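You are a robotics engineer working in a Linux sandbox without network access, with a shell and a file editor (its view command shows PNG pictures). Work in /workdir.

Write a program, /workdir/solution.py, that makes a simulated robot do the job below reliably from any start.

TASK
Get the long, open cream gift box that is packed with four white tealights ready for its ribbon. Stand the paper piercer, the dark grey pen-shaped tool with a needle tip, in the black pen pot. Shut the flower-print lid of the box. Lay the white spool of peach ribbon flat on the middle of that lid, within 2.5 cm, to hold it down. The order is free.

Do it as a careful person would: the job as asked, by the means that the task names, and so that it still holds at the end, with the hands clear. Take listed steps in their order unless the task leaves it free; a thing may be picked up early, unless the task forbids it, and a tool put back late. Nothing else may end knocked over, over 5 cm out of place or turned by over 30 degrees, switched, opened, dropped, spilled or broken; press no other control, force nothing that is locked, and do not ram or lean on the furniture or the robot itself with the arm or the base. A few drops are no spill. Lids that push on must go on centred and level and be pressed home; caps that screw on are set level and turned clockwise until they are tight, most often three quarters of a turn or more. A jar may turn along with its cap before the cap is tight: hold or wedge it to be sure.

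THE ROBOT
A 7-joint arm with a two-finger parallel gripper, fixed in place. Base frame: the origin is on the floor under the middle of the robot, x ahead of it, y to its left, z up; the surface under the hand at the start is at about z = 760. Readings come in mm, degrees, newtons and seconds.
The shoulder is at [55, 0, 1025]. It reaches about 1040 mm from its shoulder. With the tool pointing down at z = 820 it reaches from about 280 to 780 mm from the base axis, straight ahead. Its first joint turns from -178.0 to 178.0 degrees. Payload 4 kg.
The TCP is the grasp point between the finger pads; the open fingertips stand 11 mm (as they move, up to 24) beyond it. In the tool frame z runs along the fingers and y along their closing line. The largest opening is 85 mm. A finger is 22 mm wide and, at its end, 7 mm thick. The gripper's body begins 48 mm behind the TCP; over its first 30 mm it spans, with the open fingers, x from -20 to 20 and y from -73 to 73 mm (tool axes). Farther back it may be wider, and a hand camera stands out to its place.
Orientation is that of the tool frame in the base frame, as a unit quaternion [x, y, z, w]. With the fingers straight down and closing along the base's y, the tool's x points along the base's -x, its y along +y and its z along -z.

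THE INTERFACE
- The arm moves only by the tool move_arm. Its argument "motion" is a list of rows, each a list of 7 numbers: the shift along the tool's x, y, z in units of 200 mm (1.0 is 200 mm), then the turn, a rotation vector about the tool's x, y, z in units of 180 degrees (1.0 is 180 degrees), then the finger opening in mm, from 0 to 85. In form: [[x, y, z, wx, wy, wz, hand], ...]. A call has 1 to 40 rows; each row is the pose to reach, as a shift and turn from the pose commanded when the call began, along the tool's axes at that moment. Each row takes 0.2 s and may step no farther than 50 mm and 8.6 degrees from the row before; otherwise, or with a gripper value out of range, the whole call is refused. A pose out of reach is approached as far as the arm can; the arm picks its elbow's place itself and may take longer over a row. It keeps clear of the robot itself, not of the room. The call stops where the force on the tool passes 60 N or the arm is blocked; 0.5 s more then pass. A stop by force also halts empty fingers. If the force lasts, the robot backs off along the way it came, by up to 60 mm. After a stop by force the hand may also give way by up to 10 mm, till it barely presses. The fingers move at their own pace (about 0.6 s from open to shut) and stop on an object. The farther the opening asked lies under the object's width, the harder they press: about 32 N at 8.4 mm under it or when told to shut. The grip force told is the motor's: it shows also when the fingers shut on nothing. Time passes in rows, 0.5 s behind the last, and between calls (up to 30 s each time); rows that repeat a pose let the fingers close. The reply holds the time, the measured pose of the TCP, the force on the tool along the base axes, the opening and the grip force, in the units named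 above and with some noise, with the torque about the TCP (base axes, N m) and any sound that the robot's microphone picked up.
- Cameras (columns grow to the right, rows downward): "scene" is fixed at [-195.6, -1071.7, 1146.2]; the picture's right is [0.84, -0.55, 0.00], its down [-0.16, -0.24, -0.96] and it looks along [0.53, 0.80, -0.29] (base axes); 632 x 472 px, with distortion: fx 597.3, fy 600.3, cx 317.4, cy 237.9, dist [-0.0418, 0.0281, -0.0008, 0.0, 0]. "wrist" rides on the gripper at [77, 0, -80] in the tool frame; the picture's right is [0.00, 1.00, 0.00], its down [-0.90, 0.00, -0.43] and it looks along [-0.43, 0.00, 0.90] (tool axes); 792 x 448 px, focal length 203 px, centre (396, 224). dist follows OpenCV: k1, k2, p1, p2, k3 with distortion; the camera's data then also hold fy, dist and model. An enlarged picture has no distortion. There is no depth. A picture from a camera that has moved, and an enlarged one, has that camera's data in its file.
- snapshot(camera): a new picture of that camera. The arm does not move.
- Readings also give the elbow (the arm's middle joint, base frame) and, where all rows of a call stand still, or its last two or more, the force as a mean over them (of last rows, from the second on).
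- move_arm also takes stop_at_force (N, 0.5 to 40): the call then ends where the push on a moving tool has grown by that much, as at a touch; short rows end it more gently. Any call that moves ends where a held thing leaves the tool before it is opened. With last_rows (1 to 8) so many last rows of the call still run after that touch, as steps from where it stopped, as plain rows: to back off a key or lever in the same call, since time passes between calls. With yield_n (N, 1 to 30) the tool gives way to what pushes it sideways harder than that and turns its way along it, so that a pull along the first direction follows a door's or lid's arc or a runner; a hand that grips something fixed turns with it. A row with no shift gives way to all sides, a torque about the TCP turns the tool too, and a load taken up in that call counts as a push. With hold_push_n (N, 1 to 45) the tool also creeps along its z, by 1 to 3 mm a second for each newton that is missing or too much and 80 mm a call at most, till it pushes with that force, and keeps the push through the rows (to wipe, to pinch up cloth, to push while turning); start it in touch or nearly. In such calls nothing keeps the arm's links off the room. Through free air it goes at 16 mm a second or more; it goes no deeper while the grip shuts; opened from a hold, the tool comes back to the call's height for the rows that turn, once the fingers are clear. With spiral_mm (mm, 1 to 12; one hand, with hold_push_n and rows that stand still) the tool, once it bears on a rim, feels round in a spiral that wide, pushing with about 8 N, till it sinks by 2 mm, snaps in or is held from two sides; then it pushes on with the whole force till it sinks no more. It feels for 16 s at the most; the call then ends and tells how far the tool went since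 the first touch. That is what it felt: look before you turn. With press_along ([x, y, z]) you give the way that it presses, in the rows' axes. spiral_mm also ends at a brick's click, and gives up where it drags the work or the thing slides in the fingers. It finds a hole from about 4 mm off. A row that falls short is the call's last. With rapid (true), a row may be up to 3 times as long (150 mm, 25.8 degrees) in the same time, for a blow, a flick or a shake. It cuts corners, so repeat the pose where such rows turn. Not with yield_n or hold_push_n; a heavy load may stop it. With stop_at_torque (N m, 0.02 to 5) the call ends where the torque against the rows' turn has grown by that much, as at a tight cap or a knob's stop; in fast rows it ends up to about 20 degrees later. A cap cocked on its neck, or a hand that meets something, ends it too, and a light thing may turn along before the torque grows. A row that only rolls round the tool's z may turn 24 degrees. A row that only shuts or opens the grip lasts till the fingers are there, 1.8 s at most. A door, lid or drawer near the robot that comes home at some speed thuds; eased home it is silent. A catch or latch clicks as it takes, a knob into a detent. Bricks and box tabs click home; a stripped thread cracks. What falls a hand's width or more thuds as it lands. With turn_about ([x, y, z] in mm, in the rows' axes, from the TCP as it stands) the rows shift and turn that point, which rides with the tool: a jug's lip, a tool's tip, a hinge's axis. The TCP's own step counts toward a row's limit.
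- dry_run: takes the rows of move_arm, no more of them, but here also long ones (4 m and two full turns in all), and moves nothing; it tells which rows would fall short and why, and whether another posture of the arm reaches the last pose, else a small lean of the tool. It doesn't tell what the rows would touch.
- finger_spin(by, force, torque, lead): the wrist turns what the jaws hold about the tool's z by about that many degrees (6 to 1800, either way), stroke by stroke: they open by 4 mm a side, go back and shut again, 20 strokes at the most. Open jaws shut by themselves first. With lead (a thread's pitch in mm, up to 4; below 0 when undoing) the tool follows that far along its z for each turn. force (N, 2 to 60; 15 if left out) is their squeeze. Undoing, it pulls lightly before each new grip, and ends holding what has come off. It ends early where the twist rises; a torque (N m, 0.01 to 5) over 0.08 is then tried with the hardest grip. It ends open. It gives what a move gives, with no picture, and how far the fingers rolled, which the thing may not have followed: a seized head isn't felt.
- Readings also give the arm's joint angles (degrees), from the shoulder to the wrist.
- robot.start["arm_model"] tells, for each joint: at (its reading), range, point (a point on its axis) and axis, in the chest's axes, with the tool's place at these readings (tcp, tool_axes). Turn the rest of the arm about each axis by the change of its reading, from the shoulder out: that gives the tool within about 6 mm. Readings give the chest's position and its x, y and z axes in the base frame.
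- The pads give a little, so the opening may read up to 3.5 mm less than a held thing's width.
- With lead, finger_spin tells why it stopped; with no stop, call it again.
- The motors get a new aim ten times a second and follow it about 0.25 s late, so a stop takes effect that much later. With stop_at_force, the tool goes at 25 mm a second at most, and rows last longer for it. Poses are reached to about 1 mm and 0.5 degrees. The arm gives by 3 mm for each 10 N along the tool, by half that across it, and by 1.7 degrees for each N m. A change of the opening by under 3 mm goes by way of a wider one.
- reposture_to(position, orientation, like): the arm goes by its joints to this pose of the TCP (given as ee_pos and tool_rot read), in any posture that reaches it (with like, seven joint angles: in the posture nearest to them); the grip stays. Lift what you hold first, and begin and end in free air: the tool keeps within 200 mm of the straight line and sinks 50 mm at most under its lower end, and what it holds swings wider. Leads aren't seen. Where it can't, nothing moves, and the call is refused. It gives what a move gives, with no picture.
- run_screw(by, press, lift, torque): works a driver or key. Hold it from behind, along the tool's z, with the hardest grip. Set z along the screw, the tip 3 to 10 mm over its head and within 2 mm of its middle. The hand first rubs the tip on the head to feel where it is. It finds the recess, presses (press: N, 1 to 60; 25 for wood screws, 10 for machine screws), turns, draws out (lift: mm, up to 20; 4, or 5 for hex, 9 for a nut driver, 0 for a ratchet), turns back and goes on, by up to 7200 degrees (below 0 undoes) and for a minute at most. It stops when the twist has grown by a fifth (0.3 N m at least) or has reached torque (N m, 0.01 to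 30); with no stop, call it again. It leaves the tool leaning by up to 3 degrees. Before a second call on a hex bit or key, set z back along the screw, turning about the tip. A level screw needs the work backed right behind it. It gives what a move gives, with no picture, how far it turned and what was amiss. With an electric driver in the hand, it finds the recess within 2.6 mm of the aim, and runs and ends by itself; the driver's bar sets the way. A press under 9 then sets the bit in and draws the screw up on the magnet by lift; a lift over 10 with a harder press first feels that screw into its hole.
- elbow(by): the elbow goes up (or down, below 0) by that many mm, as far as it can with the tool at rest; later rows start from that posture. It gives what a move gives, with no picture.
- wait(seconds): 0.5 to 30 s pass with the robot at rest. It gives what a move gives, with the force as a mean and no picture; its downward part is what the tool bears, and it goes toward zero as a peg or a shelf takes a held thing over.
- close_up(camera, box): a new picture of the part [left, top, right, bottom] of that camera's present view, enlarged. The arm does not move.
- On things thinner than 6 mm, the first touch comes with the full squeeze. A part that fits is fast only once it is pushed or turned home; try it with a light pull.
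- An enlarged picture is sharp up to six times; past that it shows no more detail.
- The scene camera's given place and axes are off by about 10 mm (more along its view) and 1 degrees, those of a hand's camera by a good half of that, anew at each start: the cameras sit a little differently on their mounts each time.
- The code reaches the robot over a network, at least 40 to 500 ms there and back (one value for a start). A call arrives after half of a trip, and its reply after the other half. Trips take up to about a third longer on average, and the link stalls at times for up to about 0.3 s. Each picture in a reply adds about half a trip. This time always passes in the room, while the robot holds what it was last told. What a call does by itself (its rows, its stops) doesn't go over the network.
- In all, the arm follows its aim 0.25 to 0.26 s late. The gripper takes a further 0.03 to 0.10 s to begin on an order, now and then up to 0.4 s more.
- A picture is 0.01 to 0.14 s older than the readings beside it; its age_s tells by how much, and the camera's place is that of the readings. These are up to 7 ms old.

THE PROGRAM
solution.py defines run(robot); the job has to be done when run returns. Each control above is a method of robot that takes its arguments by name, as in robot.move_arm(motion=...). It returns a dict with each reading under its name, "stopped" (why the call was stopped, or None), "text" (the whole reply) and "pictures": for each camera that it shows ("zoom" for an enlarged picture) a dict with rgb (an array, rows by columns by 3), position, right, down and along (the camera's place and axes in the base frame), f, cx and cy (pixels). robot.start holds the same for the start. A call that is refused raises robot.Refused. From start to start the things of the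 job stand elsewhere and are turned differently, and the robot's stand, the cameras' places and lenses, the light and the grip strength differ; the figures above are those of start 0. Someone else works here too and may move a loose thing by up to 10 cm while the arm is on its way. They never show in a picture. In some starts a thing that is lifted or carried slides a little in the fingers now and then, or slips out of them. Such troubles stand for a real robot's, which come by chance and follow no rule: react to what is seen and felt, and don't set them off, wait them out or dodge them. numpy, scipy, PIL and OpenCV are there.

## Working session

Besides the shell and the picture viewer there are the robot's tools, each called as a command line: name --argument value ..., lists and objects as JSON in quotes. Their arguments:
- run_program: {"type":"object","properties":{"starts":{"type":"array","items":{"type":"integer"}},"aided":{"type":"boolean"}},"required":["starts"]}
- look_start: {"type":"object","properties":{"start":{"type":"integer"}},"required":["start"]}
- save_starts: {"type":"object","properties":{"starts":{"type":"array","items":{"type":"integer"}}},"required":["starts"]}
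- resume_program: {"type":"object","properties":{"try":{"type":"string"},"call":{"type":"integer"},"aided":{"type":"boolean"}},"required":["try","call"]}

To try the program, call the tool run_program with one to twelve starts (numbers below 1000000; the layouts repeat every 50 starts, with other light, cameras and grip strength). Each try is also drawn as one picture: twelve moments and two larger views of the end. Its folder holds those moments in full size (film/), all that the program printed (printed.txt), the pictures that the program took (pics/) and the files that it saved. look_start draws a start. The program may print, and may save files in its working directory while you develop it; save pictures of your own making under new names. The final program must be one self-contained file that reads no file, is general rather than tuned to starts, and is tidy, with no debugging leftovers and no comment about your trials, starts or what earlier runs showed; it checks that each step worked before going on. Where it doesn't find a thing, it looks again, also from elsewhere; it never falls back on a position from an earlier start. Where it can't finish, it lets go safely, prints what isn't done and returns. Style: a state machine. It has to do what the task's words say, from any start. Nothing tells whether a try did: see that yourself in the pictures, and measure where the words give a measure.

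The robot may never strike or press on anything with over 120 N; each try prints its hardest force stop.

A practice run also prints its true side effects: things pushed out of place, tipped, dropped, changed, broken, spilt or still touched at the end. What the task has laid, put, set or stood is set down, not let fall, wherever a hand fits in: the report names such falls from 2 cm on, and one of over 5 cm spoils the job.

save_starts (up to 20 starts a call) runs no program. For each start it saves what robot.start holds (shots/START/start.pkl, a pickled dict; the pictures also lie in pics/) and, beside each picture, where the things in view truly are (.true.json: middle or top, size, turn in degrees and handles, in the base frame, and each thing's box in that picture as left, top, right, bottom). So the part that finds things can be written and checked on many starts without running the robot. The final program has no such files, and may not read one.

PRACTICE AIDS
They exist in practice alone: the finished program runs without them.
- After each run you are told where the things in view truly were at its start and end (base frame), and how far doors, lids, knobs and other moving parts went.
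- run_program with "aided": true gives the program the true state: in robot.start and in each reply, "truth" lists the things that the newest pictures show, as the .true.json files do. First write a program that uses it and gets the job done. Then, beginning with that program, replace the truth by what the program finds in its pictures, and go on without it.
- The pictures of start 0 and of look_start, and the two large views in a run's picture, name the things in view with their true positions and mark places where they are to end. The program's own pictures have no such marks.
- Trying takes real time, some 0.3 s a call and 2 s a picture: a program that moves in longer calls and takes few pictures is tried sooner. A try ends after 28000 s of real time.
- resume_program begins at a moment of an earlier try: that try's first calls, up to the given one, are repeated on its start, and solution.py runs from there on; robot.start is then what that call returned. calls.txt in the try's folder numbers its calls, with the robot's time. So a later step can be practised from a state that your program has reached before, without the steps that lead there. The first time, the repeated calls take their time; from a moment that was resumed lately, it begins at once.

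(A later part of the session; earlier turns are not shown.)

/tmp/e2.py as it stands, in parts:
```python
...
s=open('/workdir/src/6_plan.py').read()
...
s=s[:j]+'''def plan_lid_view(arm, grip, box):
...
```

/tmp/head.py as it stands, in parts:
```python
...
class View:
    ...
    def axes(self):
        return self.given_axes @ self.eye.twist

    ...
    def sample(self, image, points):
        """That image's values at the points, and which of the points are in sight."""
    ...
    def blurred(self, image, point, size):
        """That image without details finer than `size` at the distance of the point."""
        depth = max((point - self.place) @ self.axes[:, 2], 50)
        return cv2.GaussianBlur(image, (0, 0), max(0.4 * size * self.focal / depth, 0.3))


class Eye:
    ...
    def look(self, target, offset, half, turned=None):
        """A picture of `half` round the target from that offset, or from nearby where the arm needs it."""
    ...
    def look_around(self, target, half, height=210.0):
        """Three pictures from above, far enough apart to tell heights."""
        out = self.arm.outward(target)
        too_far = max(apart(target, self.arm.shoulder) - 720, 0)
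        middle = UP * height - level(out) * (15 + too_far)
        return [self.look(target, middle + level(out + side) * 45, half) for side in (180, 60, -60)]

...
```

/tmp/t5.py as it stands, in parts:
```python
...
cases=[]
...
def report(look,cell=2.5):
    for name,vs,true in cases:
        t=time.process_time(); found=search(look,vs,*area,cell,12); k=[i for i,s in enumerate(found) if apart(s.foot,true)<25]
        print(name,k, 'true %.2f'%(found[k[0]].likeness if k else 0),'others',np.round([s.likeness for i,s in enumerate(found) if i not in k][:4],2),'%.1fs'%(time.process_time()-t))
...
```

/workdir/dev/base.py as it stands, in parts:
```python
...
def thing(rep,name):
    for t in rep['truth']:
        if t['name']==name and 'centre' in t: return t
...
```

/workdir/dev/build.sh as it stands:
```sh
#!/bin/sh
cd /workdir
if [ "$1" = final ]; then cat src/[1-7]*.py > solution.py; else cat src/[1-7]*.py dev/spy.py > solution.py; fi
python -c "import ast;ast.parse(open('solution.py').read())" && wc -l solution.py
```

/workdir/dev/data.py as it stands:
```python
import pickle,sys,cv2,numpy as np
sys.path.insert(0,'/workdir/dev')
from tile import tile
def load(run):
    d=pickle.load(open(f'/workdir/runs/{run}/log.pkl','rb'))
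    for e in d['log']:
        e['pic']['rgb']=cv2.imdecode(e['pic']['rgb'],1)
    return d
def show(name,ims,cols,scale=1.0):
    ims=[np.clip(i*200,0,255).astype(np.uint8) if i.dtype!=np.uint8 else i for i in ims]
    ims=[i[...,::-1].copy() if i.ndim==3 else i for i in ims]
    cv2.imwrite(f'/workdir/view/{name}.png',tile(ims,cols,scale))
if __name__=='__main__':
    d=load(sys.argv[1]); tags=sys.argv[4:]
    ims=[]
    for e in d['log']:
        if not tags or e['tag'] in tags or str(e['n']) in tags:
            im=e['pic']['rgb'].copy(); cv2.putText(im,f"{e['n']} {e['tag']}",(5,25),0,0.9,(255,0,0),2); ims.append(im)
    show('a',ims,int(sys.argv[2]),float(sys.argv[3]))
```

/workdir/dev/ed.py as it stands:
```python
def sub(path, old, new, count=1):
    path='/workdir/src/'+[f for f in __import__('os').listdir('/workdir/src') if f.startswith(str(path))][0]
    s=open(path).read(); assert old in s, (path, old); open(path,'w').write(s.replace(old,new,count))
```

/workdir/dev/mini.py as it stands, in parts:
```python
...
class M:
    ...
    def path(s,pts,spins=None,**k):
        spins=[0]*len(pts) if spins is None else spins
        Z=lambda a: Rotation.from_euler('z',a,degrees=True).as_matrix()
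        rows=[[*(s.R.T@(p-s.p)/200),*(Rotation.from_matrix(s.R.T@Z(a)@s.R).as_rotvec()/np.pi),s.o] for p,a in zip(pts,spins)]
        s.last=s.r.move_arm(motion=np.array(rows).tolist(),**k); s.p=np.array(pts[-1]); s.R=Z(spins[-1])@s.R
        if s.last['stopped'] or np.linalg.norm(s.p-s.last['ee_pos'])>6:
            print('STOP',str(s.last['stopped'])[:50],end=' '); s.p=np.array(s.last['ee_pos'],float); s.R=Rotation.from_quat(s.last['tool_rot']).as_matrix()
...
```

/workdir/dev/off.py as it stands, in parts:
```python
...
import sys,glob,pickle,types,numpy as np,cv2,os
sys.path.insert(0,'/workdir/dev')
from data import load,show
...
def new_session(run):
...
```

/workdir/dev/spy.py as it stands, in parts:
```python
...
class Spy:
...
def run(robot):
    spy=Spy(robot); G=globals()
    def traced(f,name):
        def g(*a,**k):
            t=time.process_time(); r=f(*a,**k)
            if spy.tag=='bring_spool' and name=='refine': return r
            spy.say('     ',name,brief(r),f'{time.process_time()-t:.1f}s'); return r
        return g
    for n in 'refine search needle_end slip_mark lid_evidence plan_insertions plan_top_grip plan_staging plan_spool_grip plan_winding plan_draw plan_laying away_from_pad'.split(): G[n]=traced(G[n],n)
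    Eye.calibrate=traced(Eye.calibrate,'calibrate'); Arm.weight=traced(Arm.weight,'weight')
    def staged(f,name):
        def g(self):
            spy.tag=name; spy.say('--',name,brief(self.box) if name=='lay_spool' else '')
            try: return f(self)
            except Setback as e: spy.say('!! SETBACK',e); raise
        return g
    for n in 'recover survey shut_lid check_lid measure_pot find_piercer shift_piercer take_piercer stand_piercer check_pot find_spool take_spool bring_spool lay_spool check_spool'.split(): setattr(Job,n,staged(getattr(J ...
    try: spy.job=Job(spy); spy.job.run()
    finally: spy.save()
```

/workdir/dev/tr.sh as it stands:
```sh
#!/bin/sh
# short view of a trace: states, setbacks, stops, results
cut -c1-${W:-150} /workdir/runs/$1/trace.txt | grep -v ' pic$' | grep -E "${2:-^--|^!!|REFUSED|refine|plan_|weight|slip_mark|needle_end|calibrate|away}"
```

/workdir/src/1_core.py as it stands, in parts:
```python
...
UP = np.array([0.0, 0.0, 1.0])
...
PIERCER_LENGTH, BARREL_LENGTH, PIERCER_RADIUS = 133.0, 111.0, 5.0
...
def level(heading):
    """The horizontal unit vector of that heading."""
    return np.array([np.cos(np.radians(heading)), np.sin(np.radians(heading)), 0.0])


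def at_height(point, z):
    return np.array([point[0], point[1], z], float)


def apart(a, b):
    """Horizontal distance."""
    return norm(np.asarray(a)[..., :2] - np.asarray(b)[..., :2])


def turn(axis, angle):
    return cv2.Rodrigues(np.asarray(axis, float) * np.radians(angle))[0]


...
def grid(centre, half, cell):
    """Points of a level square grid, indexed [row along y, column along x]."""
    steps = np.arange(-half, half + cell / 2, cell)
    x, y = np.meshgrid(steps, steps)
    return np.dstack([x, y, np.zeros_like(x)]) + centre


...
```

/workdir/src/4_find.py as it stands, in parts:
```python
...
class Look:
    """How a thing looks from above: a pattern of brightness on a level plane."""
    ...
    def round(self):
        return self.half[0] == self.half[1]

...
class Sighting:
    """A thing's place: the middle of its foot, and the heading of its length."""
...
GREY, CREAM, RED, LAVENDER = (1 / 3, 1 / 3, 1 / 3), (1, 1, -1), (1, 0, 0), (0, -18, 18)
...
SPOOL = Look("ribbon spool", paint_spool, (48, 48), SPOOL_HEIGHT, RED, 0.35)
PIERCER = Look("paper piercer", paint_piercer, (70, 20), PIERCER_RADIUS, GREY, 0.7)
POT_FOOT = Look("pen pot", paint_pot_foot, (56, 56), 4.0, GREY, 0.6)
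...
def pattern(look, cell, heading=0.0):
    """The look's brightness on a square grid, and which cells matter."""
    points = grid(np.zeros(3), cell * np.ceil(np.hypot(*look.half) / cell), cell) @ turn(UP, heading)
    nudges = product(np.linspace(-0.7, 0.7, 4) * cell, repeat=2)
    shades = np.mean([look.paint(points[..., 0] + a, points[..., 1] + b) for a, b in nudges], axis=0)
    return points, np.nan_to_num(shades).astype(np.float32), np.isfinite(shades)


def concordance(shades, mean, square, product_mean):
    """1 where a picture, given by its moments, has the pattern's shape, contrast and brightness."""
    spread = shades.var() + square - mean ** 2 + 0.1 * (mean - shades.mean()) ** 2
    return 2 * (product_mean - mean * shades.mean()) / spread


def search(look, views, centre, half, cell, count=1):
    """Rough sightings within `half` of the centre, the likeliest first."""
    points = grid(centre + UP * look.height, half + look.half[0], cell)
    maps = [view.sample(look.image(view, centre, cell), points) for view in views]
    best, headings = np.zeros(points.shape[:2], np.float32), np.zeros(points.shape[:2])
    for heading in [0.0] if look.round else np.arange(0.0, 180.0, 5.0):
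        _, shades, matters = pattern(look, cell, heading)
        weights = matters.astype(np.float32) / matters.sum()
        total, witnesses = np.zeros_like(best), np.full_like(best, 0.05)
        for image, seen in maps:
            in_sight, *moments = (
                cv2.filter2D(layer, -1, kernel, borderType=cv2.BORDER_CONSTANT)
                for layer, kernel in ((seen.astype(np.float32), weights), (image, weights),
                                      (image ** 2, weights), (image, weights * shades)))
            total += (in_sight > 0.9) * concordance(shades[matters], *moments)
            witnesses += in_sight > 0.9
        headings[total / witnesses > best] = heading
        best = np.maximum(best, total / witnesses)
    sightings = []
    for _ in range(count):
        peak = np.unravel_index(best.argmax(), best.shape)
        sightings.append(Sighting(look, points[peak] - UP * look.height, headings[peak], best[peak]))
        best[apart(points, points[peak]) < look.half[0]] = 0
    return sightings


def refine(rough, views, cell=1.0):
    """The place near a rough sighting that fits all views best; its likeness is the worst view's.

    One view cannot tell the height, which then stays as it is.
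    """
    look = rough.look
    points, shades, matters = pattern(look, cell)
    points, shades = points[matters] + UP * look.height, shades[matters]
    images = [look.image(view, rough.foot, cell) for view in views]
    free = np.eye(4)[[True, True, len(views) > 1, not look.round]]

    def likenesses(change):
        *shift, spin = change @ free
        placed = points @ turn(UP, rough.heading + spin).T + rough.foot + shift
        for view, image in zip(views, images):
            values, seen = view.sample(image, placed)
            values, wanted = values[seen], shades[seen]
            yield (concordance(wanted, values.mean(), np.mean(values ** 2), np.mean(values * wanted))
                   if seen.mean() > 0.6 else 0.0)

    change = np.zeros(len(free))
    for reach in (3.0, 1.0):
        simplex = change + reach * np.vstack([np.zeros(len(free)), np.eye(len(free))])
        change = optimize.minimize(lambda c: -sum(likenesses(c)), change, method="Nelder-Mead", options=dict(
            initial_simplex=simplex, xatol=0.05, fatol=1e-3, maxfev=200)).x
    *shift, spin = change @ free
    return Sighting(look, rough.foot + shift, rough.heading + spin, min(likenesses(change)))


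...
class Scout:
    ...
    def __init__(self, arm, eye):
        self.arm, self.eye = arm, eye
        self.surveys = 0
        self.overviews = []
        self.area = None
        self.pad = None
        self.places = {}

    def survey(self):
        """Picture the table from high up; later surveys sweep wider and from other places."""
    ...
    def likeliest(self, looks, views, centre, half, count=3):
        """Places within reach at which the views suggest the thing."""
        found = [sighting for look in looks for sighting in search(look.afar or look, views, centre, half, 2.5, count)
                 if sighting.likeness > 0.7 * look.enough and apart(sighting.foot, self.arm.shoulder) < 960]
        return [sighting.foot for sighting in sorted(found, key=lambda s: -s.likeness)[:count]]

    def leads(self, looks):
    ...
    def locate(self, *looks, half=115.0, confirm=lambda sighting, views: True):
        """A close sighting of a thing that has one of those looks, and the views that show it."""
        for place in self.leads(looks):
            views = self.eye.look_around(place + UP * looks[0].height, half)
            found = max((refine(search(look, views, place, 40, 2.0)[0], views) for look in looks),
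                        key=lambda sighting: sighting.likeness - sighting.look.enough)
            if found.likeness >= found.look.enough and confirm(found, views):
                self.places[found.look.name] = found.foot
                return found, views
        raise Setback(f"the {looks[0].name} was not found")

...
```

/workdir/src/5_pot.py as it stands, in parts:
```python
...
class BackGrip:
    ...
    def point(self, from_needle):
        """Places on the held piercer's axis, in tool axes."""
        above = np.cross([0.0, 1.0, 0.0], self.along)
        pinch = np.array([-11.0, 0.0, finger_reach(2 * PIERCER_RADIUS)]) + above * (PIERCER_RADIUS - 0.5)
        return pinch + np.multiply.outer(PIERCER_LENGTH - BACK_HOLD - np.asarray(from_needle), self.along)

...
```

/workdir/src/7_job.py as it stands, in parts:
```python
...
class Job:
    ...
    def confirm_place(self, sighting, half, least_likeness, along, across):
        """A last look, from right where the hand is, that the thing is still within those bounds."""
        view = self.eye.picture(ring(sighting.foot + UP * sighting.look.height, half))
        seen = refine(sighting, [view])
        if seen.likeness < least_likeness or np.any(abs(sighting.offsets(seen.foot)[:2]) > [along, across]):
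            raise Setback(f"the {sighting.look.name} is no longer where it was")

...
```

View /workdir/view/a.png

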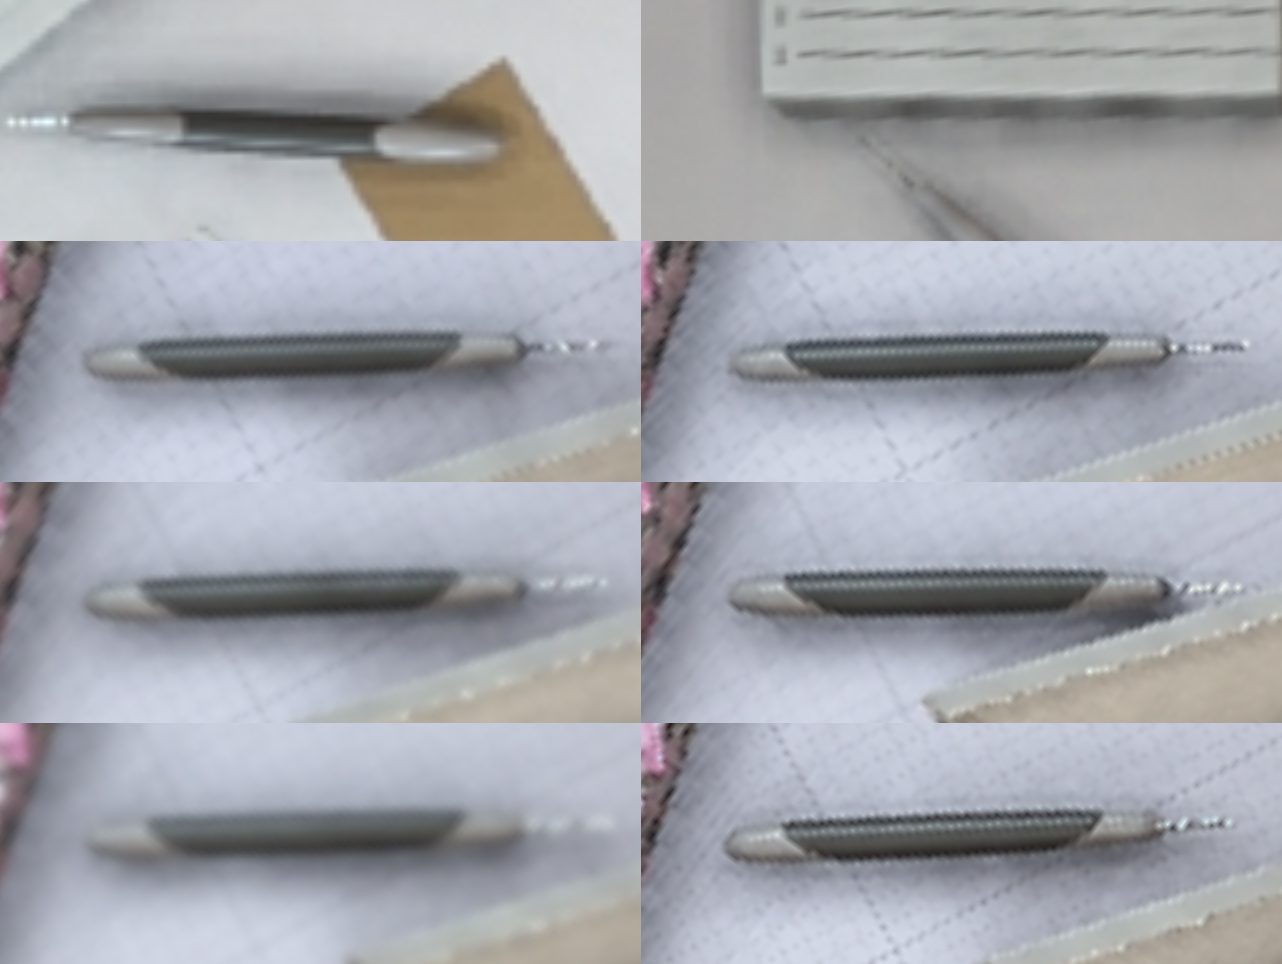

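```bash
cd /workdir && cat > /tmp/t7.py <<'E'
import sys; sys.path.insert(0,'/tmp')
import t5; from t5 import *
t5.cases[:]=[c for i,c in enumerate(cases) if i in (0,1,2,5,7,8,10)]
def mk(halo_w,end,dark=0.38,nan=(23,40),ends=0.7):
    def paint(along,across):
        a=abs(along)
        radius=np.interp(a,[0,40,51,55.5],[5,5,4,2])
        outside=np.hypot(np.maximum(a-55.5,0),np.maximum(abs(across)-radius,0))
        barrel=np.select([a<nan[0],a<nan[1]],[dark,np.nan],ends)
        halo=np.interp(a,[30,55.5],[0.56,0.68])
        out=np.select([outside==0,outside<halo_w],[barrel,0.92-(0.92-halo)*np.exp(-outside/6)],np.nan)
        return np.where(a<end,out,np.nan)
    return paint
class Flat(Look):
    def image(s,view,point,cell):
        im=Look.image(s,view,point,cell); depth=max((point-view.place)@view.axes[:,2],50); k=int(26*view.focal/depth)|1
        return 0.9*im/np.maximum(cv2.morphologyEx(im,cv2.MORPH_CLOSE,cv2.getStructuringElement(cv2.MORPH_ELLIPSE,(k,k))),0.45)
V={'a':Look('p',mk(14,99),(70,20),5,GREY,.7),'b':Look('p',mk(8,99),(66,14),5,GREY,.7),'c':Look('p',mk(8,99),(66,14),5,RED,.7),'d':Flat('p',mk(14,99),(70,20),5,GREY,.7),
   'e':Look('p',mk(14,23),(26,20),5,GREY,.7),'f':Flat('p',mk(8,99,0.4,ends=.8),(66,14),5,RED,.7)}
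for k in sys.argv[1]: print(k); report(V[k])
E
(OMP_NUM_THREADS=1 timeout 500 python /tmp/t7.py abc > /tmp/o1 &  OMP_NUM_THREADS=1 timeout 500 python /tmp/t7.py def > /tmp/o2; wait); cat /tmp/o1 /tmp/o2
```

```text
a
13 lost [] true 0.00 others [0.73 0.72 0.69 0.68] 6.0s
13 wide [] true 0.00 others [0.73 0.65 0.64 0.63] 1.3s
033_start13 [0] true 0.83 others [0.71 0.7  0.68 0.65] 4.8s
022_start2 [0] true 0.73 others [0.66 0.63 0.62 0.61] 4.8s
022_start8 [0] true 0.78 others [0.71 0.71 0.67 0.63] 4.9s
021_start0 [0] true 0.81 others [0.73 0.7  0.67 0.64] 4.8s
021_start4 [0] true 0.77 others [0.71 0.7  0.66 0.65] 5.0s
b
13 lost [] true 0.00 others [0.74 0.71 0.71 0.7 ] 9.8s
13 wide [0] true 0.69 others [0.69 0.67 0.66 0.66] 2.1s
033_start13 [0] true 0.81 others [0.71 0.7  0.7  0.69] 7.7s
022_start2 [2] true 0.67 others [0.71 0.68 0.66 0.66] 8.1s
022_start8 [0] true 0.75 others [0.71 0.69 0.68 0.67] 8.1s
021_start0 [0] true 0.80 others [0.71 0.7  0.69 0.68] 7.9s
021_start4 [0] true 0.73 others [0.7  0.69 0.68 0.67] 8.0s
c
13 lost [5] true 0.70 others [0.76 0.76 0.76 0.71] 10.0s
13 wide [0] true 0.79 others [0.71 0.68 0.68 0.67] 2.1s
033_start13 [0] true 0.83 others [0.75 0.74 0.69 0.68] 7.8s
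022_start2 [3] true 0.67 others [0.7  0.69 0.68 0.65] 7.9s
022_start8 [0] true 0.76 others [0.75 0.71 0.68 0.67] 7.8s
021_start0 [0] true 0.81 others [0.74 0.73 0.69 0.69] 8.0s
021_start4 [0] true 0.75 others [0.71 0.7  0.69 0.68] 8.0s
d
13 lost [] true 0.00 others [0.74 0.71 0.7  0.69] 6.0s
13 wide [] true 0.00 others [0.77 0.72 0.68 0.68] 1.3s
033_start13 [0] true 0.88 others [0.72 0.7  0.7  0.69] 4.8s
022_start2 [1] true 0.75 others [0.75 0.71 0.69 0.66] 4.8s
022_start8 [0] true 0.84 others [0.7  0.68 0.68 0.68] 4.8s
021_start0 [0] true 0.86 others [0.71 0.7  0.7  0.7 ] 4.9s
021_start4 [0] true 0.83 others [0.71 0.7  0.69 0.69] 5.1s
e
13 lost [10] true 0.83 others [0.91 0.91 0.9  0.89] 7.3s
13 wide [0] true 0.91 others [0.85 0.85 0.84 0.83] 1.5s
033_start13 [3, 7] true 0.91 others [0.92 0.91 0.91 0.9 ] 5.8s
022_start2 [0, 11] true 0.85 others [0.82 0.81 0.8  0.8 ] 5.8s
022_start8 [4, 7] true 0.84 others [0.9  0.89 0.89 0.89] 6.0s
021_start0 [0] true 0.91 others [0.91 0.91 0.9  0.9 ] 6.1s
021_start4 [6, 10] true 0.83 others [0.89 0.89 0.89 0.88] 5.9s
f
13 lost [6] true 0.73 others [0.77 0.76 0.75 0.74] 9.9s
13 wide [0] true 0.81 others [0.77 0.74 0.68 0.66] 2.1s
033_start13 [0] true 0.83 others [0.8  0.79 0.76 0.76] 8.0s
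022_start2 [9] true 0.67 others [0.78 0.76 0.76 0.72] 8.0s
022_start8 [1] true 0.77 others [0.77 0.76 0.74 0.74] 7.9s
021_start0 [0] true 0.83 others [0.79 0.78 0.77 0.77] 7.9s
021_start4 [0] true 0.76 others [0.75 0.75 0.75 0.74] 7.9s
```

```bash
cd /workdir && cat > /tmp/t8.py <<'E'
import sys; sys.path.insert(0,'/tmp')
import t5; from t5 import *
def bars(views,centre,half,count,mode,cell=2.0):
    points=grid(centre+UP*5,half,cell)
    maps=[view.sample(view.blurred(view.colour,centre,cell),points) for view in views]
    seen=sum(s for _,s in maps)
    colour=(sum(c*s[...,None] for c,s in maps)/np.maximum(seen,1)[...,None]).astype(np.float32)
    bright=colour.max(axis=2) if mode&1 else colour.mean(axis=2)
    best=np.full(bright.shape,-9,np.float32); H=np.zeros(bright.shape)
    for heading in range(0,180,5):
        a,c,_=np.moveaxis(grid(np.zeros(3),54,cell)@turn(UP,heading),-1,0)
        f=lambda im,m: cv2.filter2D(im,-1,m.astype(np.float32)/m.sum())
        core=np.max([f(colour.max(axis=2),(abs(a-o)<7.5)&(abs(c)<3.5)) for o in (-14,0,14)],axis=0) if mode&2 else f(colour.max(axis=2),(abs(a)<21)&(abs(c)<3.5))
        around=[f(bright,(abs(a)<21)&(abs(c-o)<3)) for o in(-10,10)]+[f(bright,(abs(a-o)<5)&(abs(c)<3)) for o in (-47,47)]
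        sc=np.min(around,axis=0)-core
        H[sc>best]=heading; best=np.maximum(best,sc)
    best[ndimage.binary_dilation(seen==0,iterations=10)]=0
    out=[]
    for _ in range(count):
        p=np.unravel_index(best.argmax(),best.shape); out.append(Sighting(PIERCER,points[p]-UP*5,H[p],best[p])); best[apart(points,points[p])<50]=0
    return out
for mode in map(int,sys.argv[1]):
  print('mode',mode)
  for name,vs,true in cases:
        t=time.process_time(); found=bars(vs,*area,12,mode); k=[i for i,s in enumerate(found) if apart(s.foot,true)<25]
        o=[s for i,s in enumerate(found) if i not in k]
        print(name,k, 'true %.2f'%(found[k[0]].likeness if k else 0),'others',np.round([s.likeness for s in o][:4],2),o[0].foot[:2].round(),'%.1fs'%(time.process_time()-t))
E
(OMP_NUM_THREADS=1 timeout 500 python /tmp/t8.py 0 > /tmp/o1 &  OMP_NUM_THREADS=1 timeout 500 python /tmp/t8.py 2 > /tmp/o2; wait); cat /tmp/o1 /tmp/o2
```

```text
mode 0
13 lost [0] true 0.38 others [0.29 0.26 0.26 0.26] [1078. -226.] 3.3s
13 wide [2] true 0.32 others [0.4  0.4  0.31 0.27] [ 122. -574.] 3.2s
033_start13 [0] true 0.37 others [0.31 0.28 0.26 0.25] [ 484. -406.] 3.3s
033_start5 [0] true 0.40 others [0.28 0.27 0.26 0.26] [ 646. -830.] 3.3s
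033_start9 [0] true 0.35 others [0.25 0.25 0.24 0.23] [ 794. -500.] 3.3s
022_start2 [0] true 0.32 others [0.29 0.27 0.25 0.23] [ 848. -108.] 3.4s
022_start23 [0] true 0.36 others [0.25 0.23 0.2  0.2 ] [ 762. -200.] 3.3s
022_start8 [0] true 0.37 others [0.31 0.29 0.27 0.27] [736. -48.] 3.2s
021_start0 [0] true 0.40 others [0.32 0.29 0.27 0.27] [ 530. -436.] 3.3s
021_start3 [0] true 0.37 others [0.31 0.29 0.25 0.21] [732. -60.] 3.3s
021_start4 [0] true 0.34 others [0.31 0.27 0.27 0.25] [ 298. -562.] 3.3s
018_start1 [0] true 0.40 others [0.29 0.28 0.28 0.27] [ 462. -446.] 3.2s
mode 2
13 lost [0] true 0.36 others [0.27 0.23 0.22 0.22] [1078. -226.] 5.4s
13 wide [1] true 0.31 others [0.37 0.29 0.27 0.23] [ 146. -542.] 5.2s
033_start13 [0] true 0.35 others [0.28 0.25 0.24 0.23] [ 478. -416.] 5.3s
033_start5 [0] true 0.36 others [0.25 0.25 0.22 0.22] [ 610. -802.] 5.4s
033_start9 [0] true 0.32 others [0.22 0.21 0.21 0.21] [ 942. -206.] 5.3s
022_start2 [0] true 0.28 others [0.25 0.25 0.22 0.2 ] [ 848. -110.] 5.4s
022_start23 [0] true 0.33 others [0.22 0.21 0.19 0.18] [ 708. -262.] 5.3s
022_start8 [0] true 0.32 others [0.28 0.26 0.25 0.24] [738. -42.] 5.1s
021_start0 [0] true 0.36 others [0.28 0.26 0.24 0.24] [ 536. -432.] 5.1s
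021_start3 [0] true 0.34 others [0.28 0.24 0.24 0.19] [732. -60.] 5.4s
021_start4 [0] true 0.30 others [0.29 0.24 0.24 0.23] [ 298. -562.] 5.3s
018_start1 [0] true 0.37 others [0.26 0.25 0.24 0.24] [ 464. -446.] 5.3s
```

```bash
cd /workdir && cat > /tmp/e.py <<'E'
import sys; sys.path.insert(0,'/workdir/dev')
from ed import sub
s=open('/workdir/src/4_find.py').read()
a=s.index('def search(look'); b=s.index('def refine(')
s=s[:a]+'''def pattern_fits(look, views, points, cell):
    """For each heading, how well the views show the look round each point."""
    centre = points.mean(axis=(0, 1))
    maps = [view.sample(look.image(view, centre, cell), points) for view in views]
    for heading in [0.0] if look.round else np.arange(0.0, 180.0, 5.0):
        _, shades, matters = pattern(look, cell, heading)
        weights = matters.astype(np.float32) / matters.sum()
        total, witnesses = 0.0, 0.05
        for image, seen in maps:
            in_sight, *moments = (
                cv2.filter2D(layer, -1, kernel, borderType=cv2.BORDER_CONSTANT)
                for layer, kernel in ((seen.astype(np.float32), weights), (image, weights),
                                      (image ** 2, weights), (image, weights * shades)))
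            total += (in_sight > 0.9) * concordance(shades[matters], *moments)
            witnesses += in_sight > 0.9
        yield heading, total / witnesses


def dark_bar_fits(views, points, cell):
    """For each heading, how clearly a dark grey bar shows that has paler sides and, unlike a shadow, paler ends."""
    centre = points.mean(axis=(0, 1))
    maps = [view.sample(view.blurred(view.colour, centre, cell), points) for view in views]
    witnesses = sum(seen for _, seen in maps)
    colour = sum(image * seen[..., None] for image, seen in maps) / np.float32(witnesses.clip(1)[..., None])
    grey, brightest = colour.mean(axis=2), colour.max(axis=2)
    in_sight = ndimage.binary_erosion(witnesses, iterations=round(20 / cell))
    for heading in np.arange(0.0, 180.0, 5.0):
        offsets = (grid(np.zeros(3), cell * np.ceil(54 / cell), cell) @ turn(UP, heading))[..., :2]

        def patch(image, middle, half):
            inside = np.all(abs(offsets - middle) < half, axis=2)
            return cv2.filter2D(image, -1, np.float32(inside / inside.sum()))

        around = [patch(grey, side * np.array(middle), half)
                  for side, (middle, half) in product((-1, 1), [((0, 10), (21, 3)), ((47, 0), (5, 3))])]
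        yield heading, 2 * (np.min(around, axis=0) - patch(brightest, (0, 0), (21, 3.5))) * in_sight


def search(look, views, centre, half, cell, count=1):
    """Rough sightings within `half` of the centre, the likeliest first."""
    points = grid(centre + UP * look.height, half + look.half[0], cell)
    best, headings = np.zeros((2, *points.shape[:2]))
    fits = dark_bar_fits(views, points, cell) if look is PIERCER else pattern_fits(look, views, points, cell)
    for heading, fit in fits:
        headings[fit > best] = heading
        best = np.maximum(best, fit)
    sightings = []
    for _ in range(count):
        peak = np.unravel_index(best.argmax(), best.shape)
        sightings.append(Sighting(look, points[peak] - UP * look.height, headings[peak], best[peak]))
        best[apart(points, points[peak]) < look.half[0]] = 0
    return sightings


'''+s[b:]
open('/workdir/src/4_find.py','w').write(s)
sub(4,'''        self.places = {}
''','''        self.places = {}
        self.misleads = []
''')
sub(4,'''        """Places within reach at which the views suggest the thing."""
        found = [sighting for look in looks for sighting in search(look.afar or look, views, centre, half, 2.5, count)
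                 if sighting.likeness > 0.7 * look.enough and apart(sighting.foot, self.arm.shoulder) < 960]
        return [sighting.foot for sighting in sorted(found, key=lambda s: -s.likeness)[:count]]
''','''        """Places within reach at which the views suggest the thing; those that have misled come later."""
        found = [sighting for look in looks for sighting in search(look.afar or look, views, centre, half, 2.5, 20)
                 if sighting.likeness > 0.6 * look.enough and apart(sighting.foot, self.arm.shoulder) < 960]
        found.sort(key=lambda s: -s.likeness * 0.75 ** sum(apart(s.foot, place) < 40 for place in self.misleads))
        return [sighting.foot for sighting in found[:count]]
''')
sub(4,'''            views = self.eye.look_around(place + UP * looks[0].height, half)
            found = max((refine(search(look, views, place, 40, 2.0)[0], views) for look in looks),
                        key=lambda sighting: sighting.likeness - sighting.look.enough)
            if found.likeness >= found.look.enough and confirm(found, views):
                self.places[found.look.name] = found.foot
                return found, views
''','''            self.misleads.append(place)
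            with suppress(Setback):
                views = self.eye.look_around(place + UP * looks[0].height, half)
                found = max((refine(search(look, views, place, 40, 2.0)[0], views) for look in looks),
                            key=lambda sighting: sighting.likeness - sighting.look.enough)
                if found.likeness >= found.look.enough and confirm(found, views):
                    self.places[found.look.name], self.misleads = found.foot, []
                    return found, views
''')
E
python /tmp/e.py; cat > /tmp/t9.py <<'E'
import sys,time,json,glob; sys.path.insert(0,'/workdir/dev')
from off import *
def true_start(s,name):
    for f in glob.glob(f'/workdir/shots/{s}/pics/*.true.json'):
        for t in json.load(open(f))['things']:
            if t['name']==name: return t
def mk(halo_w,dark=0.38,nan=(23,40),ends=0.7):
    def paint(along,across):
        a=abs(along)
        radius=np.interp(a,[0,40,51,55.5],[5,5,4,2])
        outside=np.hypot(np.maximum(a-55.5,0),np.maximum(abs(across)-radius,0))
        barrel=np.select([a<nan[0],a<nan[1]],[dark,np.nan],ends)
        halo=np.interp(a,[30,55.5],[0.56,0.68])
        return np.select([outside==0,outside<halo_w],[barrel,0.92-(0.92-halo)*np.exp(-outside/6)],np.nan)
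    return paint
V={'0':PIERCER,'a':Look('p',mk(14),(70,20),5,GREY,.7),'b':Look('p',mk(9),(66,15),5,GREY,.7),'c':Look('p',mk(9),(66,15),5,RED,.7),'d':Look('p',mk(14),(70,20),5,RED,.7)}
if __name__=='__main__':
  for run in ('033_start13','033_start5','033_start7','033_start9','022_start2','022_start23','022_start8','021_start0','021_start3','021_start4','018_start1'):
    d,arm,eye,views=new_session(run); t=true_start(run.split('start')[1],'paper piercer')
    true=Sighting(PIERCER,np.array(t['centre'])+level(t['yaw'])*11-UP*5,t['yaw']); vs=views('find_piercer')[:3]
    r=search(PIERCER,vs,at_height(true.foot,763),40,2.0)[0]; print(run,'%.2f'%r.likeness,end=' ')
    for k,l in V.items():
        s=refine(replace(r,look=l),vs); print('|',k,'%5.1f %4.1f'%tuple(true.offsets(s.foot)[:2]),'%.2f'%s.likeness,end=' ')
    print()
  d,arm,eye,views=new_session('033_start13'); N=[e['n'] for e in d['log'] if e['tag']=='find_piercer']
  for i in range(3,15,3):
    vs=views(*N[i:i+3]); r=search(PIERCER,vs,np.array([430,-215,763.]),60,2.0)[0]; ref=refine(r,vs); print(N[i],'%.2f'%r.likeness,end=' ')
    for k,l in V.items():
        s=refine(replace(r,look=l),vs); print('|',k,'%5.1f %4.1f'%tuple(ref.offsets(s.foot)[:2]),'%.2f'%s.likeness,end=' ')
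    print()
E
OMP_NUM_THREADS=1 timeout 500 python /tmp/t9.py
```

```text
033_start13 0.62 | 0  -0.9 -0.2 0.91 | a  -0.8 -0.2 0.89 | b   0.6 -0.2 0.91 | c   0.6 -0.2 0.91 | d  -0.9 -0.1 0.90 
033_start5 0.60 | 0  -1.8  0.9 0.90 | a  -1.6  1.0 0.89 | b   0.0  0.9 0.89 | c   0.0  1.0 0.90 | d  -1.6  1.0 0.89 
033_start7 0.30 | 0  57.7 56.4 0.00 | a  51.3 65.5 0.00 | b  56.2 54.2 0.00 | c  51.2 70.0 0.00 | d  54.9 65.2 0.00 
033_start9 0.62 | 0  -1.3  1.5 0.92 | a  -1.3  1.5 0.91 | b  -0.1  1.4 0.91 | c   0.1  1.5 0.91 | d  -1.4  1.5 0.91 
022_start2 0.65 | 0  -0.8 -1.2 0.87 | a  -1.6 -1.3 0.85 | b   0.9 -1.3 0.84 | c   0.9 -1.3 0.85 | d  -1.6 -1.3 0.86 
022_start23 0.61 | 0   0.2 -0.3 0.92 | a   0.1 -0.3 0.91 | b   1.7 -0.4 0.91 | c   1.7 -0.4 0.92 | d   0.1 -0.3 0.91 
022_start8 0.68 | 0 -77.2 102.4 0.55 | a -73.3 98.2 0.62 | b -74.3 97.2 0.63 | c -76.2 97.3 0.63 | d -47.3 110.8 0.00 
021_start0 0.63 | 0 -50.1 62.4 0.88 | a -50.1 62.4 0.86 | b -50.2 62.6 0.83 | c -50.1 62.5 0.83 | d -50.1 62.4 0.86 
021_start3 0.68 | 0 -73.1 46.2 0.46 | a -79.2 40.8 0.53 | b -73.3 42.2 0.56 | c -73.7 41.8 0.56 | d -77.6 41.2 0.53 
021_start4 0.72 | 0 -77.8 45.0 0.47 | a -80.3 40.5 0.54 | b -80.2 40.2 0.58 | c -78.2 40.9 0.58 | d -77.7 41.3 0.54 
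018_start1 0.64 | 0 -48.8 72.5 0.88 | a -49.1 72.6 0.86 | b -49.2 72.8 0.84 | c -49.2 72.7 0.83 | d -49.1 72.5 0.86 
76 0.59 | 0   0.0  0.0 0.88 | a  -0.2 -0.0 0.87 | b  -0.6 -0.0 0.85 | c  -0.8 -0.1 0.86 | d  -0.4 -0.1 0.88 
95 0.66 | 0   0.0  0.0 0.87 | a   1.1 -0.1 0.92 | b   1.3 -0.0 0.90 | c   1.4 -0.1 0.91 | d   1.1 -0.1 0.92 
110 0.61 | 0   0.0  0.0 0.86 | a  -1.1 -0.2 0.89 | b  -1.6 -0.2 0.87 | c  -1.6 -0.2 0.88 | d  -1.3 -0.2 0.89 
127 0.60 | 0   0.0  0.0 0.86 | a  -1.8 -0.2 0.88 | b  -2.0 -0.2 0.86 | c  -1.9 -0.3 0.87 | d  -1.8 -0.3 0.89 
```

```bash
cd /workdir && cat > /tmp/e.py <<'E'
import sys; sys.path.insert(0,'/workdir/dev')
from ed import sub
sub(4,'''    """Its barrel alone, which looks much the same from both ends."""''','''    """Its barrel alone, which looks much the same from both ends; the dark section's length depends on the side."""''')
sub(4,'''    barrel = np.interp(abs(along), [33, 39], [0.38, 0.68])''','''    barrel = np.select([abs(along) < 23, abs(along) > 40], [0.38, 0.7], np.nan)''')
sub(4,'''outside == 0, outside < 14]''','''outside == 0, outside < 9]''')
sub(4,'''paint_piercer, (70, 20), PIERCER_RADIUS, GREY, 0.7)''','''paint_piercer, (66, 15), PIERCER_RADIUS, RED, 0.6)''')
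sub(7,'''self.confirm_place(self.piercer, 80, 0.6, along=9, across=4.5)''','''self.confirm_place(self.piercer, 80, 0.7 * self.piercer.likeness, along=9, across=4.5)''')
E
python /tmp/e.py; sh dev/build.sh
```

```text
1681 solution.py
```

resume_program --try "033_start13" --call 142

```text
start 13: the program crashed; ended at 326 s after 0 calls; force stops 0; side effects: peach spool doesn't lie flat; picture: runs/034_start13/film.png
truly, at the start (base frame, mm): paper piercer middle [365.0, -600.0, 772.0], turned -109.0 degrees; pen pot top [214.0, -444.0, 764.0], turned -13.0 degrees; flowered gift box lid middle [360.0, -512.0, 808.0], turned to 110.0 degrees (shut 0.0, open 135.0); peach ribbon spool middle [515.0, -438.0, 767.0], turned 54.0 degrees; pencil middle [235.0, -420.0, 849.0], turned -132.0 degrees; pen middle [206.0, -417.0, 835.0], turned -77.0 degrees; pen middle [241.0, -451.0, 835.0], turned 169.0 degrees; pencil middle [192.0, -468.0, 849.0], turned 49.0 degrees; pen middle [223.0, -471.0, 835.0], turned 107.0 degrees; marker pen middle [198.0, -438.0, 831.0], turned 94.0 degrees; pen pot middle [214.0, -444.0, 809.0], turned -13.0 degrees; tealight middle [371.0, -450.0, 776.0], turned -135.0 degrees; tealight middle [349.0, -481.0, 775.0], turned -68.0 degrees; flowered gift box middle [339.0, -497.0, 776.0], turned -124.0 degrees; tealight middle [328.0, -513.0, 775.0], turned -1.0 degrees; tealight middle [307.0, -544.0, 775.0], turned 66.0 degrees
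truly, at the end (base frame, mm): paper piercer middle [612.0, -230.0, 766.0], turned 177.0 degrees; pen pot top [214.0, -444.0, 764.0], turned -13.0 degrees; flowered gift box lid middle [335.0, -496.0, 784.0], turned to -0.0 degrees (shut 0.0, open 135.0); peach ribbon spool middle [516.0, -435.0, 772.0], turned 59.0 degrees; pencil middle [235.0, -420.0, 849.0], turned -132.0 degrees; pen middle [241.0, -451.0, 835.0], turned 169.0 degrees; pen middle [206.0, -417.0, 835.0], turned -77.0 degrees; pen middle [223.0, -471.0, 835.0], turned 107.0 degrees; pencil middle [192.0, -468.0, 849.0], turned 49.0 degrees; marker pen middle [198.0, -438.0, 831.0], turned 94.0 degrees; pen pot middle [214.0, -444.0, 809.0], turned -13.0 degrees; ribbon middle [513.0, -440.0, 774.0], its own corners [[535.0, -464.0, 776.0], [537.0, -463.0, 767.0], [564.0, -438.0, 780.0], [559.0, -436.0, 788.0]], 31% lying open; flowered gift box middle [337.0, -498.0, 774.0], turned -124.0 degrees; chipboard tag middle [541.0, -258.0, 761.0], turned -127.0 degrees; bead pot lid middle [578.0, -496.0, 784.0], turned -135.0 degrees; chipboard tag middle [601.0, -304.0, 761.0], turned -141.0 degrees
truly, parts that move: flowered gift box lid turns from 0 (shut) to 135 (open) degrees: 110 at the start, -0 to 110 on the way, -0 at the end
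Traceback (most recent call last):
  File "solution.py", line 1680, in run
    try: spy.job=Job(spy); spy.job.run()
                 ~~~^^^^^
  File "solution.py", line 1284, in __init__
    self.eye = Eye(robot, self.arm)
               ~~~^^^^^^^^^^^^^^^^^
  File "solution.py", line 419, in __init__
    picture = robot.start["pictures"]["wrist"]
              ~~~~~~~~~~~~~~~~~~~~~~~^^^^^^^^^
KeyError: 'wrist'
```

```bash
cd /workdir && python - <<'E'
s=open('dev/spy.py').read()
s=s.replace("    spy=Spy(robot); G=globals()\n","""    spy=Spy(robot); G=globals()
    if 'wrist' not in robot.start.get('pictures',{}):
        spy.start=dict(robot.start); spy.start['pictures']=robot.snapshot(camera='wrist')['pictures']
""")
open('dev/spy.py','w').write(s)
E
sh dev/build.sh
```

```text
1683 solution.py
```

resume_program --try "033_start13" --call 142

```text
start 13: the program ran to its end; ended at 2105 s after 933 calls; force stops 0; side effects: none; picture: runs/035_start13/film.png
truly, at the start (base frame, mm): paper piercer middle [365.0, -600.0, 772.0], turned -109.0 degrees; pen pot top [214.0, -444.0, 764.0], turned -13.0 degrees; flowered gift box lid middle [360.0, -512.0, 808.0], turned to 110.0 degrees (shut 0.0, open 135.0); peach ribbon spool middle [515.0, -438.0, 767.0], turned 54.0 degrees; pencil middle [235.0, -420.0, 849.0], turned -132.0 degrees; pen middle [206.0, -417.0, 835.0], turned -77.0 degrees; pen middle [241.0, -451.0, 835.0], turned 169.0 degrees; pencil middle [192.0, -468.0, 849.0], turned 49.0 degrees; pen middle [223.0, -471.0, 835.0], turned 107.0 degrees; marker pen middle [198.0, -438.0, 831.0], turned 94.0 degrees; pen pot middle [214.0, -444.0, 809.0], turned -13.0 degrees; tealight middle [371.0, -450.0, 776.0],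 turned -135.0 degrees; tealight middle [349.0, -481.0, 775.0], turned -68.0 degrees; flowered gift box middle [339.0, -497.0, 776.0], turned -124.0 degrees; tealight middle [328.0, -513.0, 775.0], turned -1.0 degrees; tealight middle [307.0, -544.0, 775.0], turned 66.0 degrees
truly, at the end (base frame, mm): paper piercer middle [530.0, -80.0, 765.0], turned 78.0 degrees; pen pot top [214.0, -444.0, 764.0], turned -13.0 degrees; flowered gift box lid middle [330.0, -502.0, 784.0], turned to -0.0 degrees (shut 0.0, open 135.0); peach ribbon spool middle [333.0, -502.0, 791.0], turned -88.0 degrees; pencil middle [235.0, -420.0, 849.0], turned -132.0 degrees; pen middle [241.0, -451.0, 835.0], turned 169.0 degrees; pen middle [206.0, -417.0, 835.0], turned -77.0 degrees; pencil middle [192.0, -468.0, 849.0], turned 49.0 degrees; pen middle [223.0, -471.0, 835.0], turned 107.0 degrees; marker pen middle [198.0, -438.0, 831.0], turned 94.0 degrees; pen pot middle [214.0, -444.0, 809.0], turned -13.0 degrees; ribbon middle [355.0, -488.0, 799.0], its own corners [[301.0, -489.0, 796.0], [301.0, -489.0, 787.0], [503.0, -445.0, 765.0], [506.0, -454.0, 762.0]], 57% lying open; flowered gift box middle [332.0, -503.0, 774.0], turned -124.0 degrees; grid pad middle [326.0, -621.0, 762.0], turned -135.0 degrees; chipboard tag middle [541.0, -258.0, 761.0], turned -127.0 degrees; bead pot lid middle [578.0, -496.0, 784.0], turned -135.0 degrees
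truly, parts that move: flowered gift box lid turns from 0 (shut) to 135 (open) degrees: 110 at the start, -0 to 110 on the way, -0 at the end; punch lever turns from 0 (shut) to 20 (open) degrees: -0 at the start, -0 to -0 on the way, -0 at the end; green gift box lid turns from 0 (shut) to 135 (open) degrees: -0 at the start, -0 to -0 on the way, -0 at the end; punch pin slides from 0 (shut) to 7 (open) mm: -0 at the start, -0 to -0 on the way, -0 at the end; press crank turns from 0 (shut) to 360 (open) degrees: -0 at the start, -0 to -0 on the way, -0 at the end
While surveying the table: the pen pot was not found.
While standing the piercer in the pot: what was held slipped out.
While standing the piercer in the pot: the paper piercer was not found.
While standing the piercer in the pot: the paper piercer was not found.
While standing the piercer in the pot: the paper piercer was not found.
While standing the piercer in the pot: the paper piercer was not found.
While standing the piercer in the pot: the paper piercer was not found.
While standing the piercer in the pot: the paper piercer was not found.
While standing the piercer in the pot: the paper piercer was not found.
While standing the piercer in the pot: the paper piercer was not found.
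While standing the piercer in the pot: the paper piercer was not found.
While standing the piercer in the pot: the arm did not get to its aim.
While standing the piercer in the pot: the arm did not get to its aim.
While standing the piercer in the pot: the arm did not get to its aim.
While standing the piercer in the pot: the arm did not get to its aim.
While standing the piercer in the pot: the arm did not get to its aim.
While standing the piercer in the pot: the arm did not get to its aim.
While laying the spool on the lid: the fingers missed the spool.
Not done: standing the piercer in the pot.
```

```bash
cd /workdir && sh dev/tr.sh 035_start13 '^--|^!!|refine|plan_|needle|calib|slip' | cut -c1-125 | head -64; sh dev/tr.sh 035_start13 '.' | grep -B8 -m1 'did not get' | cut -c1-220
```

```text
-- survey 
      calibrate True 0.6s
      refine <paper pad/pad [366.3, -581.7, 760.0] h45.5 L0.49> 0.1s
      refine <pen pot/pot_rim [214.2, -447.1, 760.9] h0.0 L0.22> 0.0s
      refine <pen pot/pot_rim [816.2, -9.1, 747.3] h0.0 L0.12> 0.1s
      refine <pen pot/pot_rim [791.7, -24.8, 764.5] h0.0 L0.03> 0.0s
      refine <pen pot/pot_rim [214.3, -446.9, 760.5] h0.0 L0.25> 0.0s
      refine <pen pot/pot_rim [228.4, -751.4, 765.8] h0.0 L0.09> 0.0s
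      refine <pen pot/pot_rim [538.0, -261.3, 785.7] h0.0 L0.00> 0.0s
!! SETBACK the pen pot was not found
-- recover 
-- survey 
      calibrate True 0.7s
      refine <paper pad/pad [366.2, -581.2, 760.0] h45.4 L0.48> 0.1s
      refine <pen pot/pot_rim [867.3, -603.4, 719.2] h0.0 L0.14> 0.1s
      refine <pen pot/pot_rim [412.4, 115.2, 764.1] h0.0 L0.00> 0.0s
      refine <pen pot/pot_rim [-490.6, -724.5, 765.3] h0.0 L0.01> 0.0s
      refine <pen pot/pot_rim [213.9, -445.4, 760.6] h0.0 L0.55> 0.0s
-- shut_lid 
      refine <gift box/open_box [304.0, -474.4, 765.7] h55.8 L0.18> 0.2s
      refine <gift box/shut_box [335.3, -499.4, 765.0] h55.9 L0.71> 0.2s
-- measure_pot 
      refine <pen pot/pot_rim [213.6, -445.5, 760.5] h0.0 L0.56> 0.0s
      refine <pen pot/pot_rim [213.8, -445.8, 760.0] h0.0 L0.41> 0.1s
      plan_insertions [<tilt 60 needle [226.0, -446.0, 795.0] lean 3 head -0 room 7.0> <tilt 60 needle [223.0, -446.0, 795.0]
-- find_piercer 
      refine <paper piercer/piercer [600.4, -229.8, 758.8] h-2.5 L0.81> 0.1s
      needle_end [0.154 -2.470] 0.0s
      needle_end [0.154 -2.470] 0.0s
-- shift_piercer 
      plan_top_grip [[600.4, -229.8, 784.1] ..] 0.1s
      plan_staging <paper piercer/piercer [517.4, -131.6, 760.0] h255.0 L0.00> 0.3s
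      refine <paper piercer/piercer [601.8, -229.7, 760.0] h-2.6 L0.85> 0.0s
-- find_piercer 
      refine <paper piercer/piercer [518.7, -132.8, 756.5] h75.2 L0.92> 0.1s
      needle_end [0.184 255.171] 0.0s
-- take_piercer 
      refine <paper piercer/piercer [517.7, -131.8, 760.0] h255.4 L0.92> 0.0s
      slip_mark 40 0.0s
!! SETBACK what was held slipped out
-- recover 
-- measure_pot 
-- find_piercer 
      refine <paper piercer/piercer [634.1, -124.8, 755.1] h45.5 L0.75> 0.1s
      needle_end [0.002 45.469] 0.0s
      refine <paper piercer/piercer [626.3, -126.4, 758.5] h45.8 L0.55> 0.1s
      refine <paper piercer/piercer [639.6, -112.5, 760.5] h44.9 L0.43> 0.1s
      refine <paper piercer/piercer [638.7, -123.0, 752.9] h45.4 L0.00> 0.1s
      refine <paper piercer/piercer [474.8, -420.9, 765.7] h69.8 L0.47> 0.1s
      refine <paper piercer/piercer [397.0, -674.4, 774.7] h4.5 L0.47> 0.1s
!! SETBACK the paper piercer was not found
-- recover 
-- measure_pot 
-- find_piercer 
      refine <paper piercer/piercer [627.2, -129.9, 757.5] h45.3 L0.73> 0.1s
      needle_end [-0.001 225.285] 0.0s
      refine <paper piercer/piercer [477.4, -422.1, 763.2] h66.9 L0.63> 0.1s
      needle_end [-0.001 66.891] 0.0s
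      refine <paper piercer/piercer [624.0, -128.6, 757.9] h46.1 L0.56> 0.1s
      refine <paper piercer/piercer [554.3, -465.4, 777.1] h45.9 L0.60> 0.1s
      refine <paper piercer/piercer [403.4, -674.1, 774.4] h2.7 L0.56> 0.1s
      refine <paper piercer/piercer [560.1, -683.8, 760.3] h45.4 L0.73> 0.1s
      needle_end [0.029 45.395] 0.0s
!! SETBACK the paper piercer was not found
712 move 1 t 1778.8 [-49.9, -344.5, 1079.8] F [-0.1, 0.4, -0.1] w 85.2 [176, 12, -84, 99, 10, 70, 18] 
713 reposture_to REFUSED it found no way there; nothing moved
714 move 26 t 1779.9 [-41.4, -346.5, 1078.5] F [-0.7, 0.9, 0.0] w 85.2 [175, 11, -86, 100, 9, 69, 19] 
715 move 20 t 1780.8 [-31.2, -350.6, 1080.3] F [-0.4, 0.1, -0.2] w 85.2 [176, 10, -85, 100, 7, 69, 21] 
716 move 5 t 1781.7 [-31.9, -350.9, 1080.5] F [0.1, 0.4, 0.2] w 85.2 [176, 10, -85, 100, 8, 69, 20] 
717 move 1 t 1783.4 [-30.7, -350.6, 1069.5] F [0.5, -0.2, 0.5] w 85.2 [175, 10, -86, 102, 8, 66, 20] 
718 reposture_to REFUSED it found no way there; nothing moved
719 move 20 t 1785.1 [-10.2, -352.8, 1070.1] F [1.3, 0.7, -0.3] w 85.2 [175, 11, -90, 103, 9, 66, 18] 
!! SETBACK the arm did not get to its aim
```

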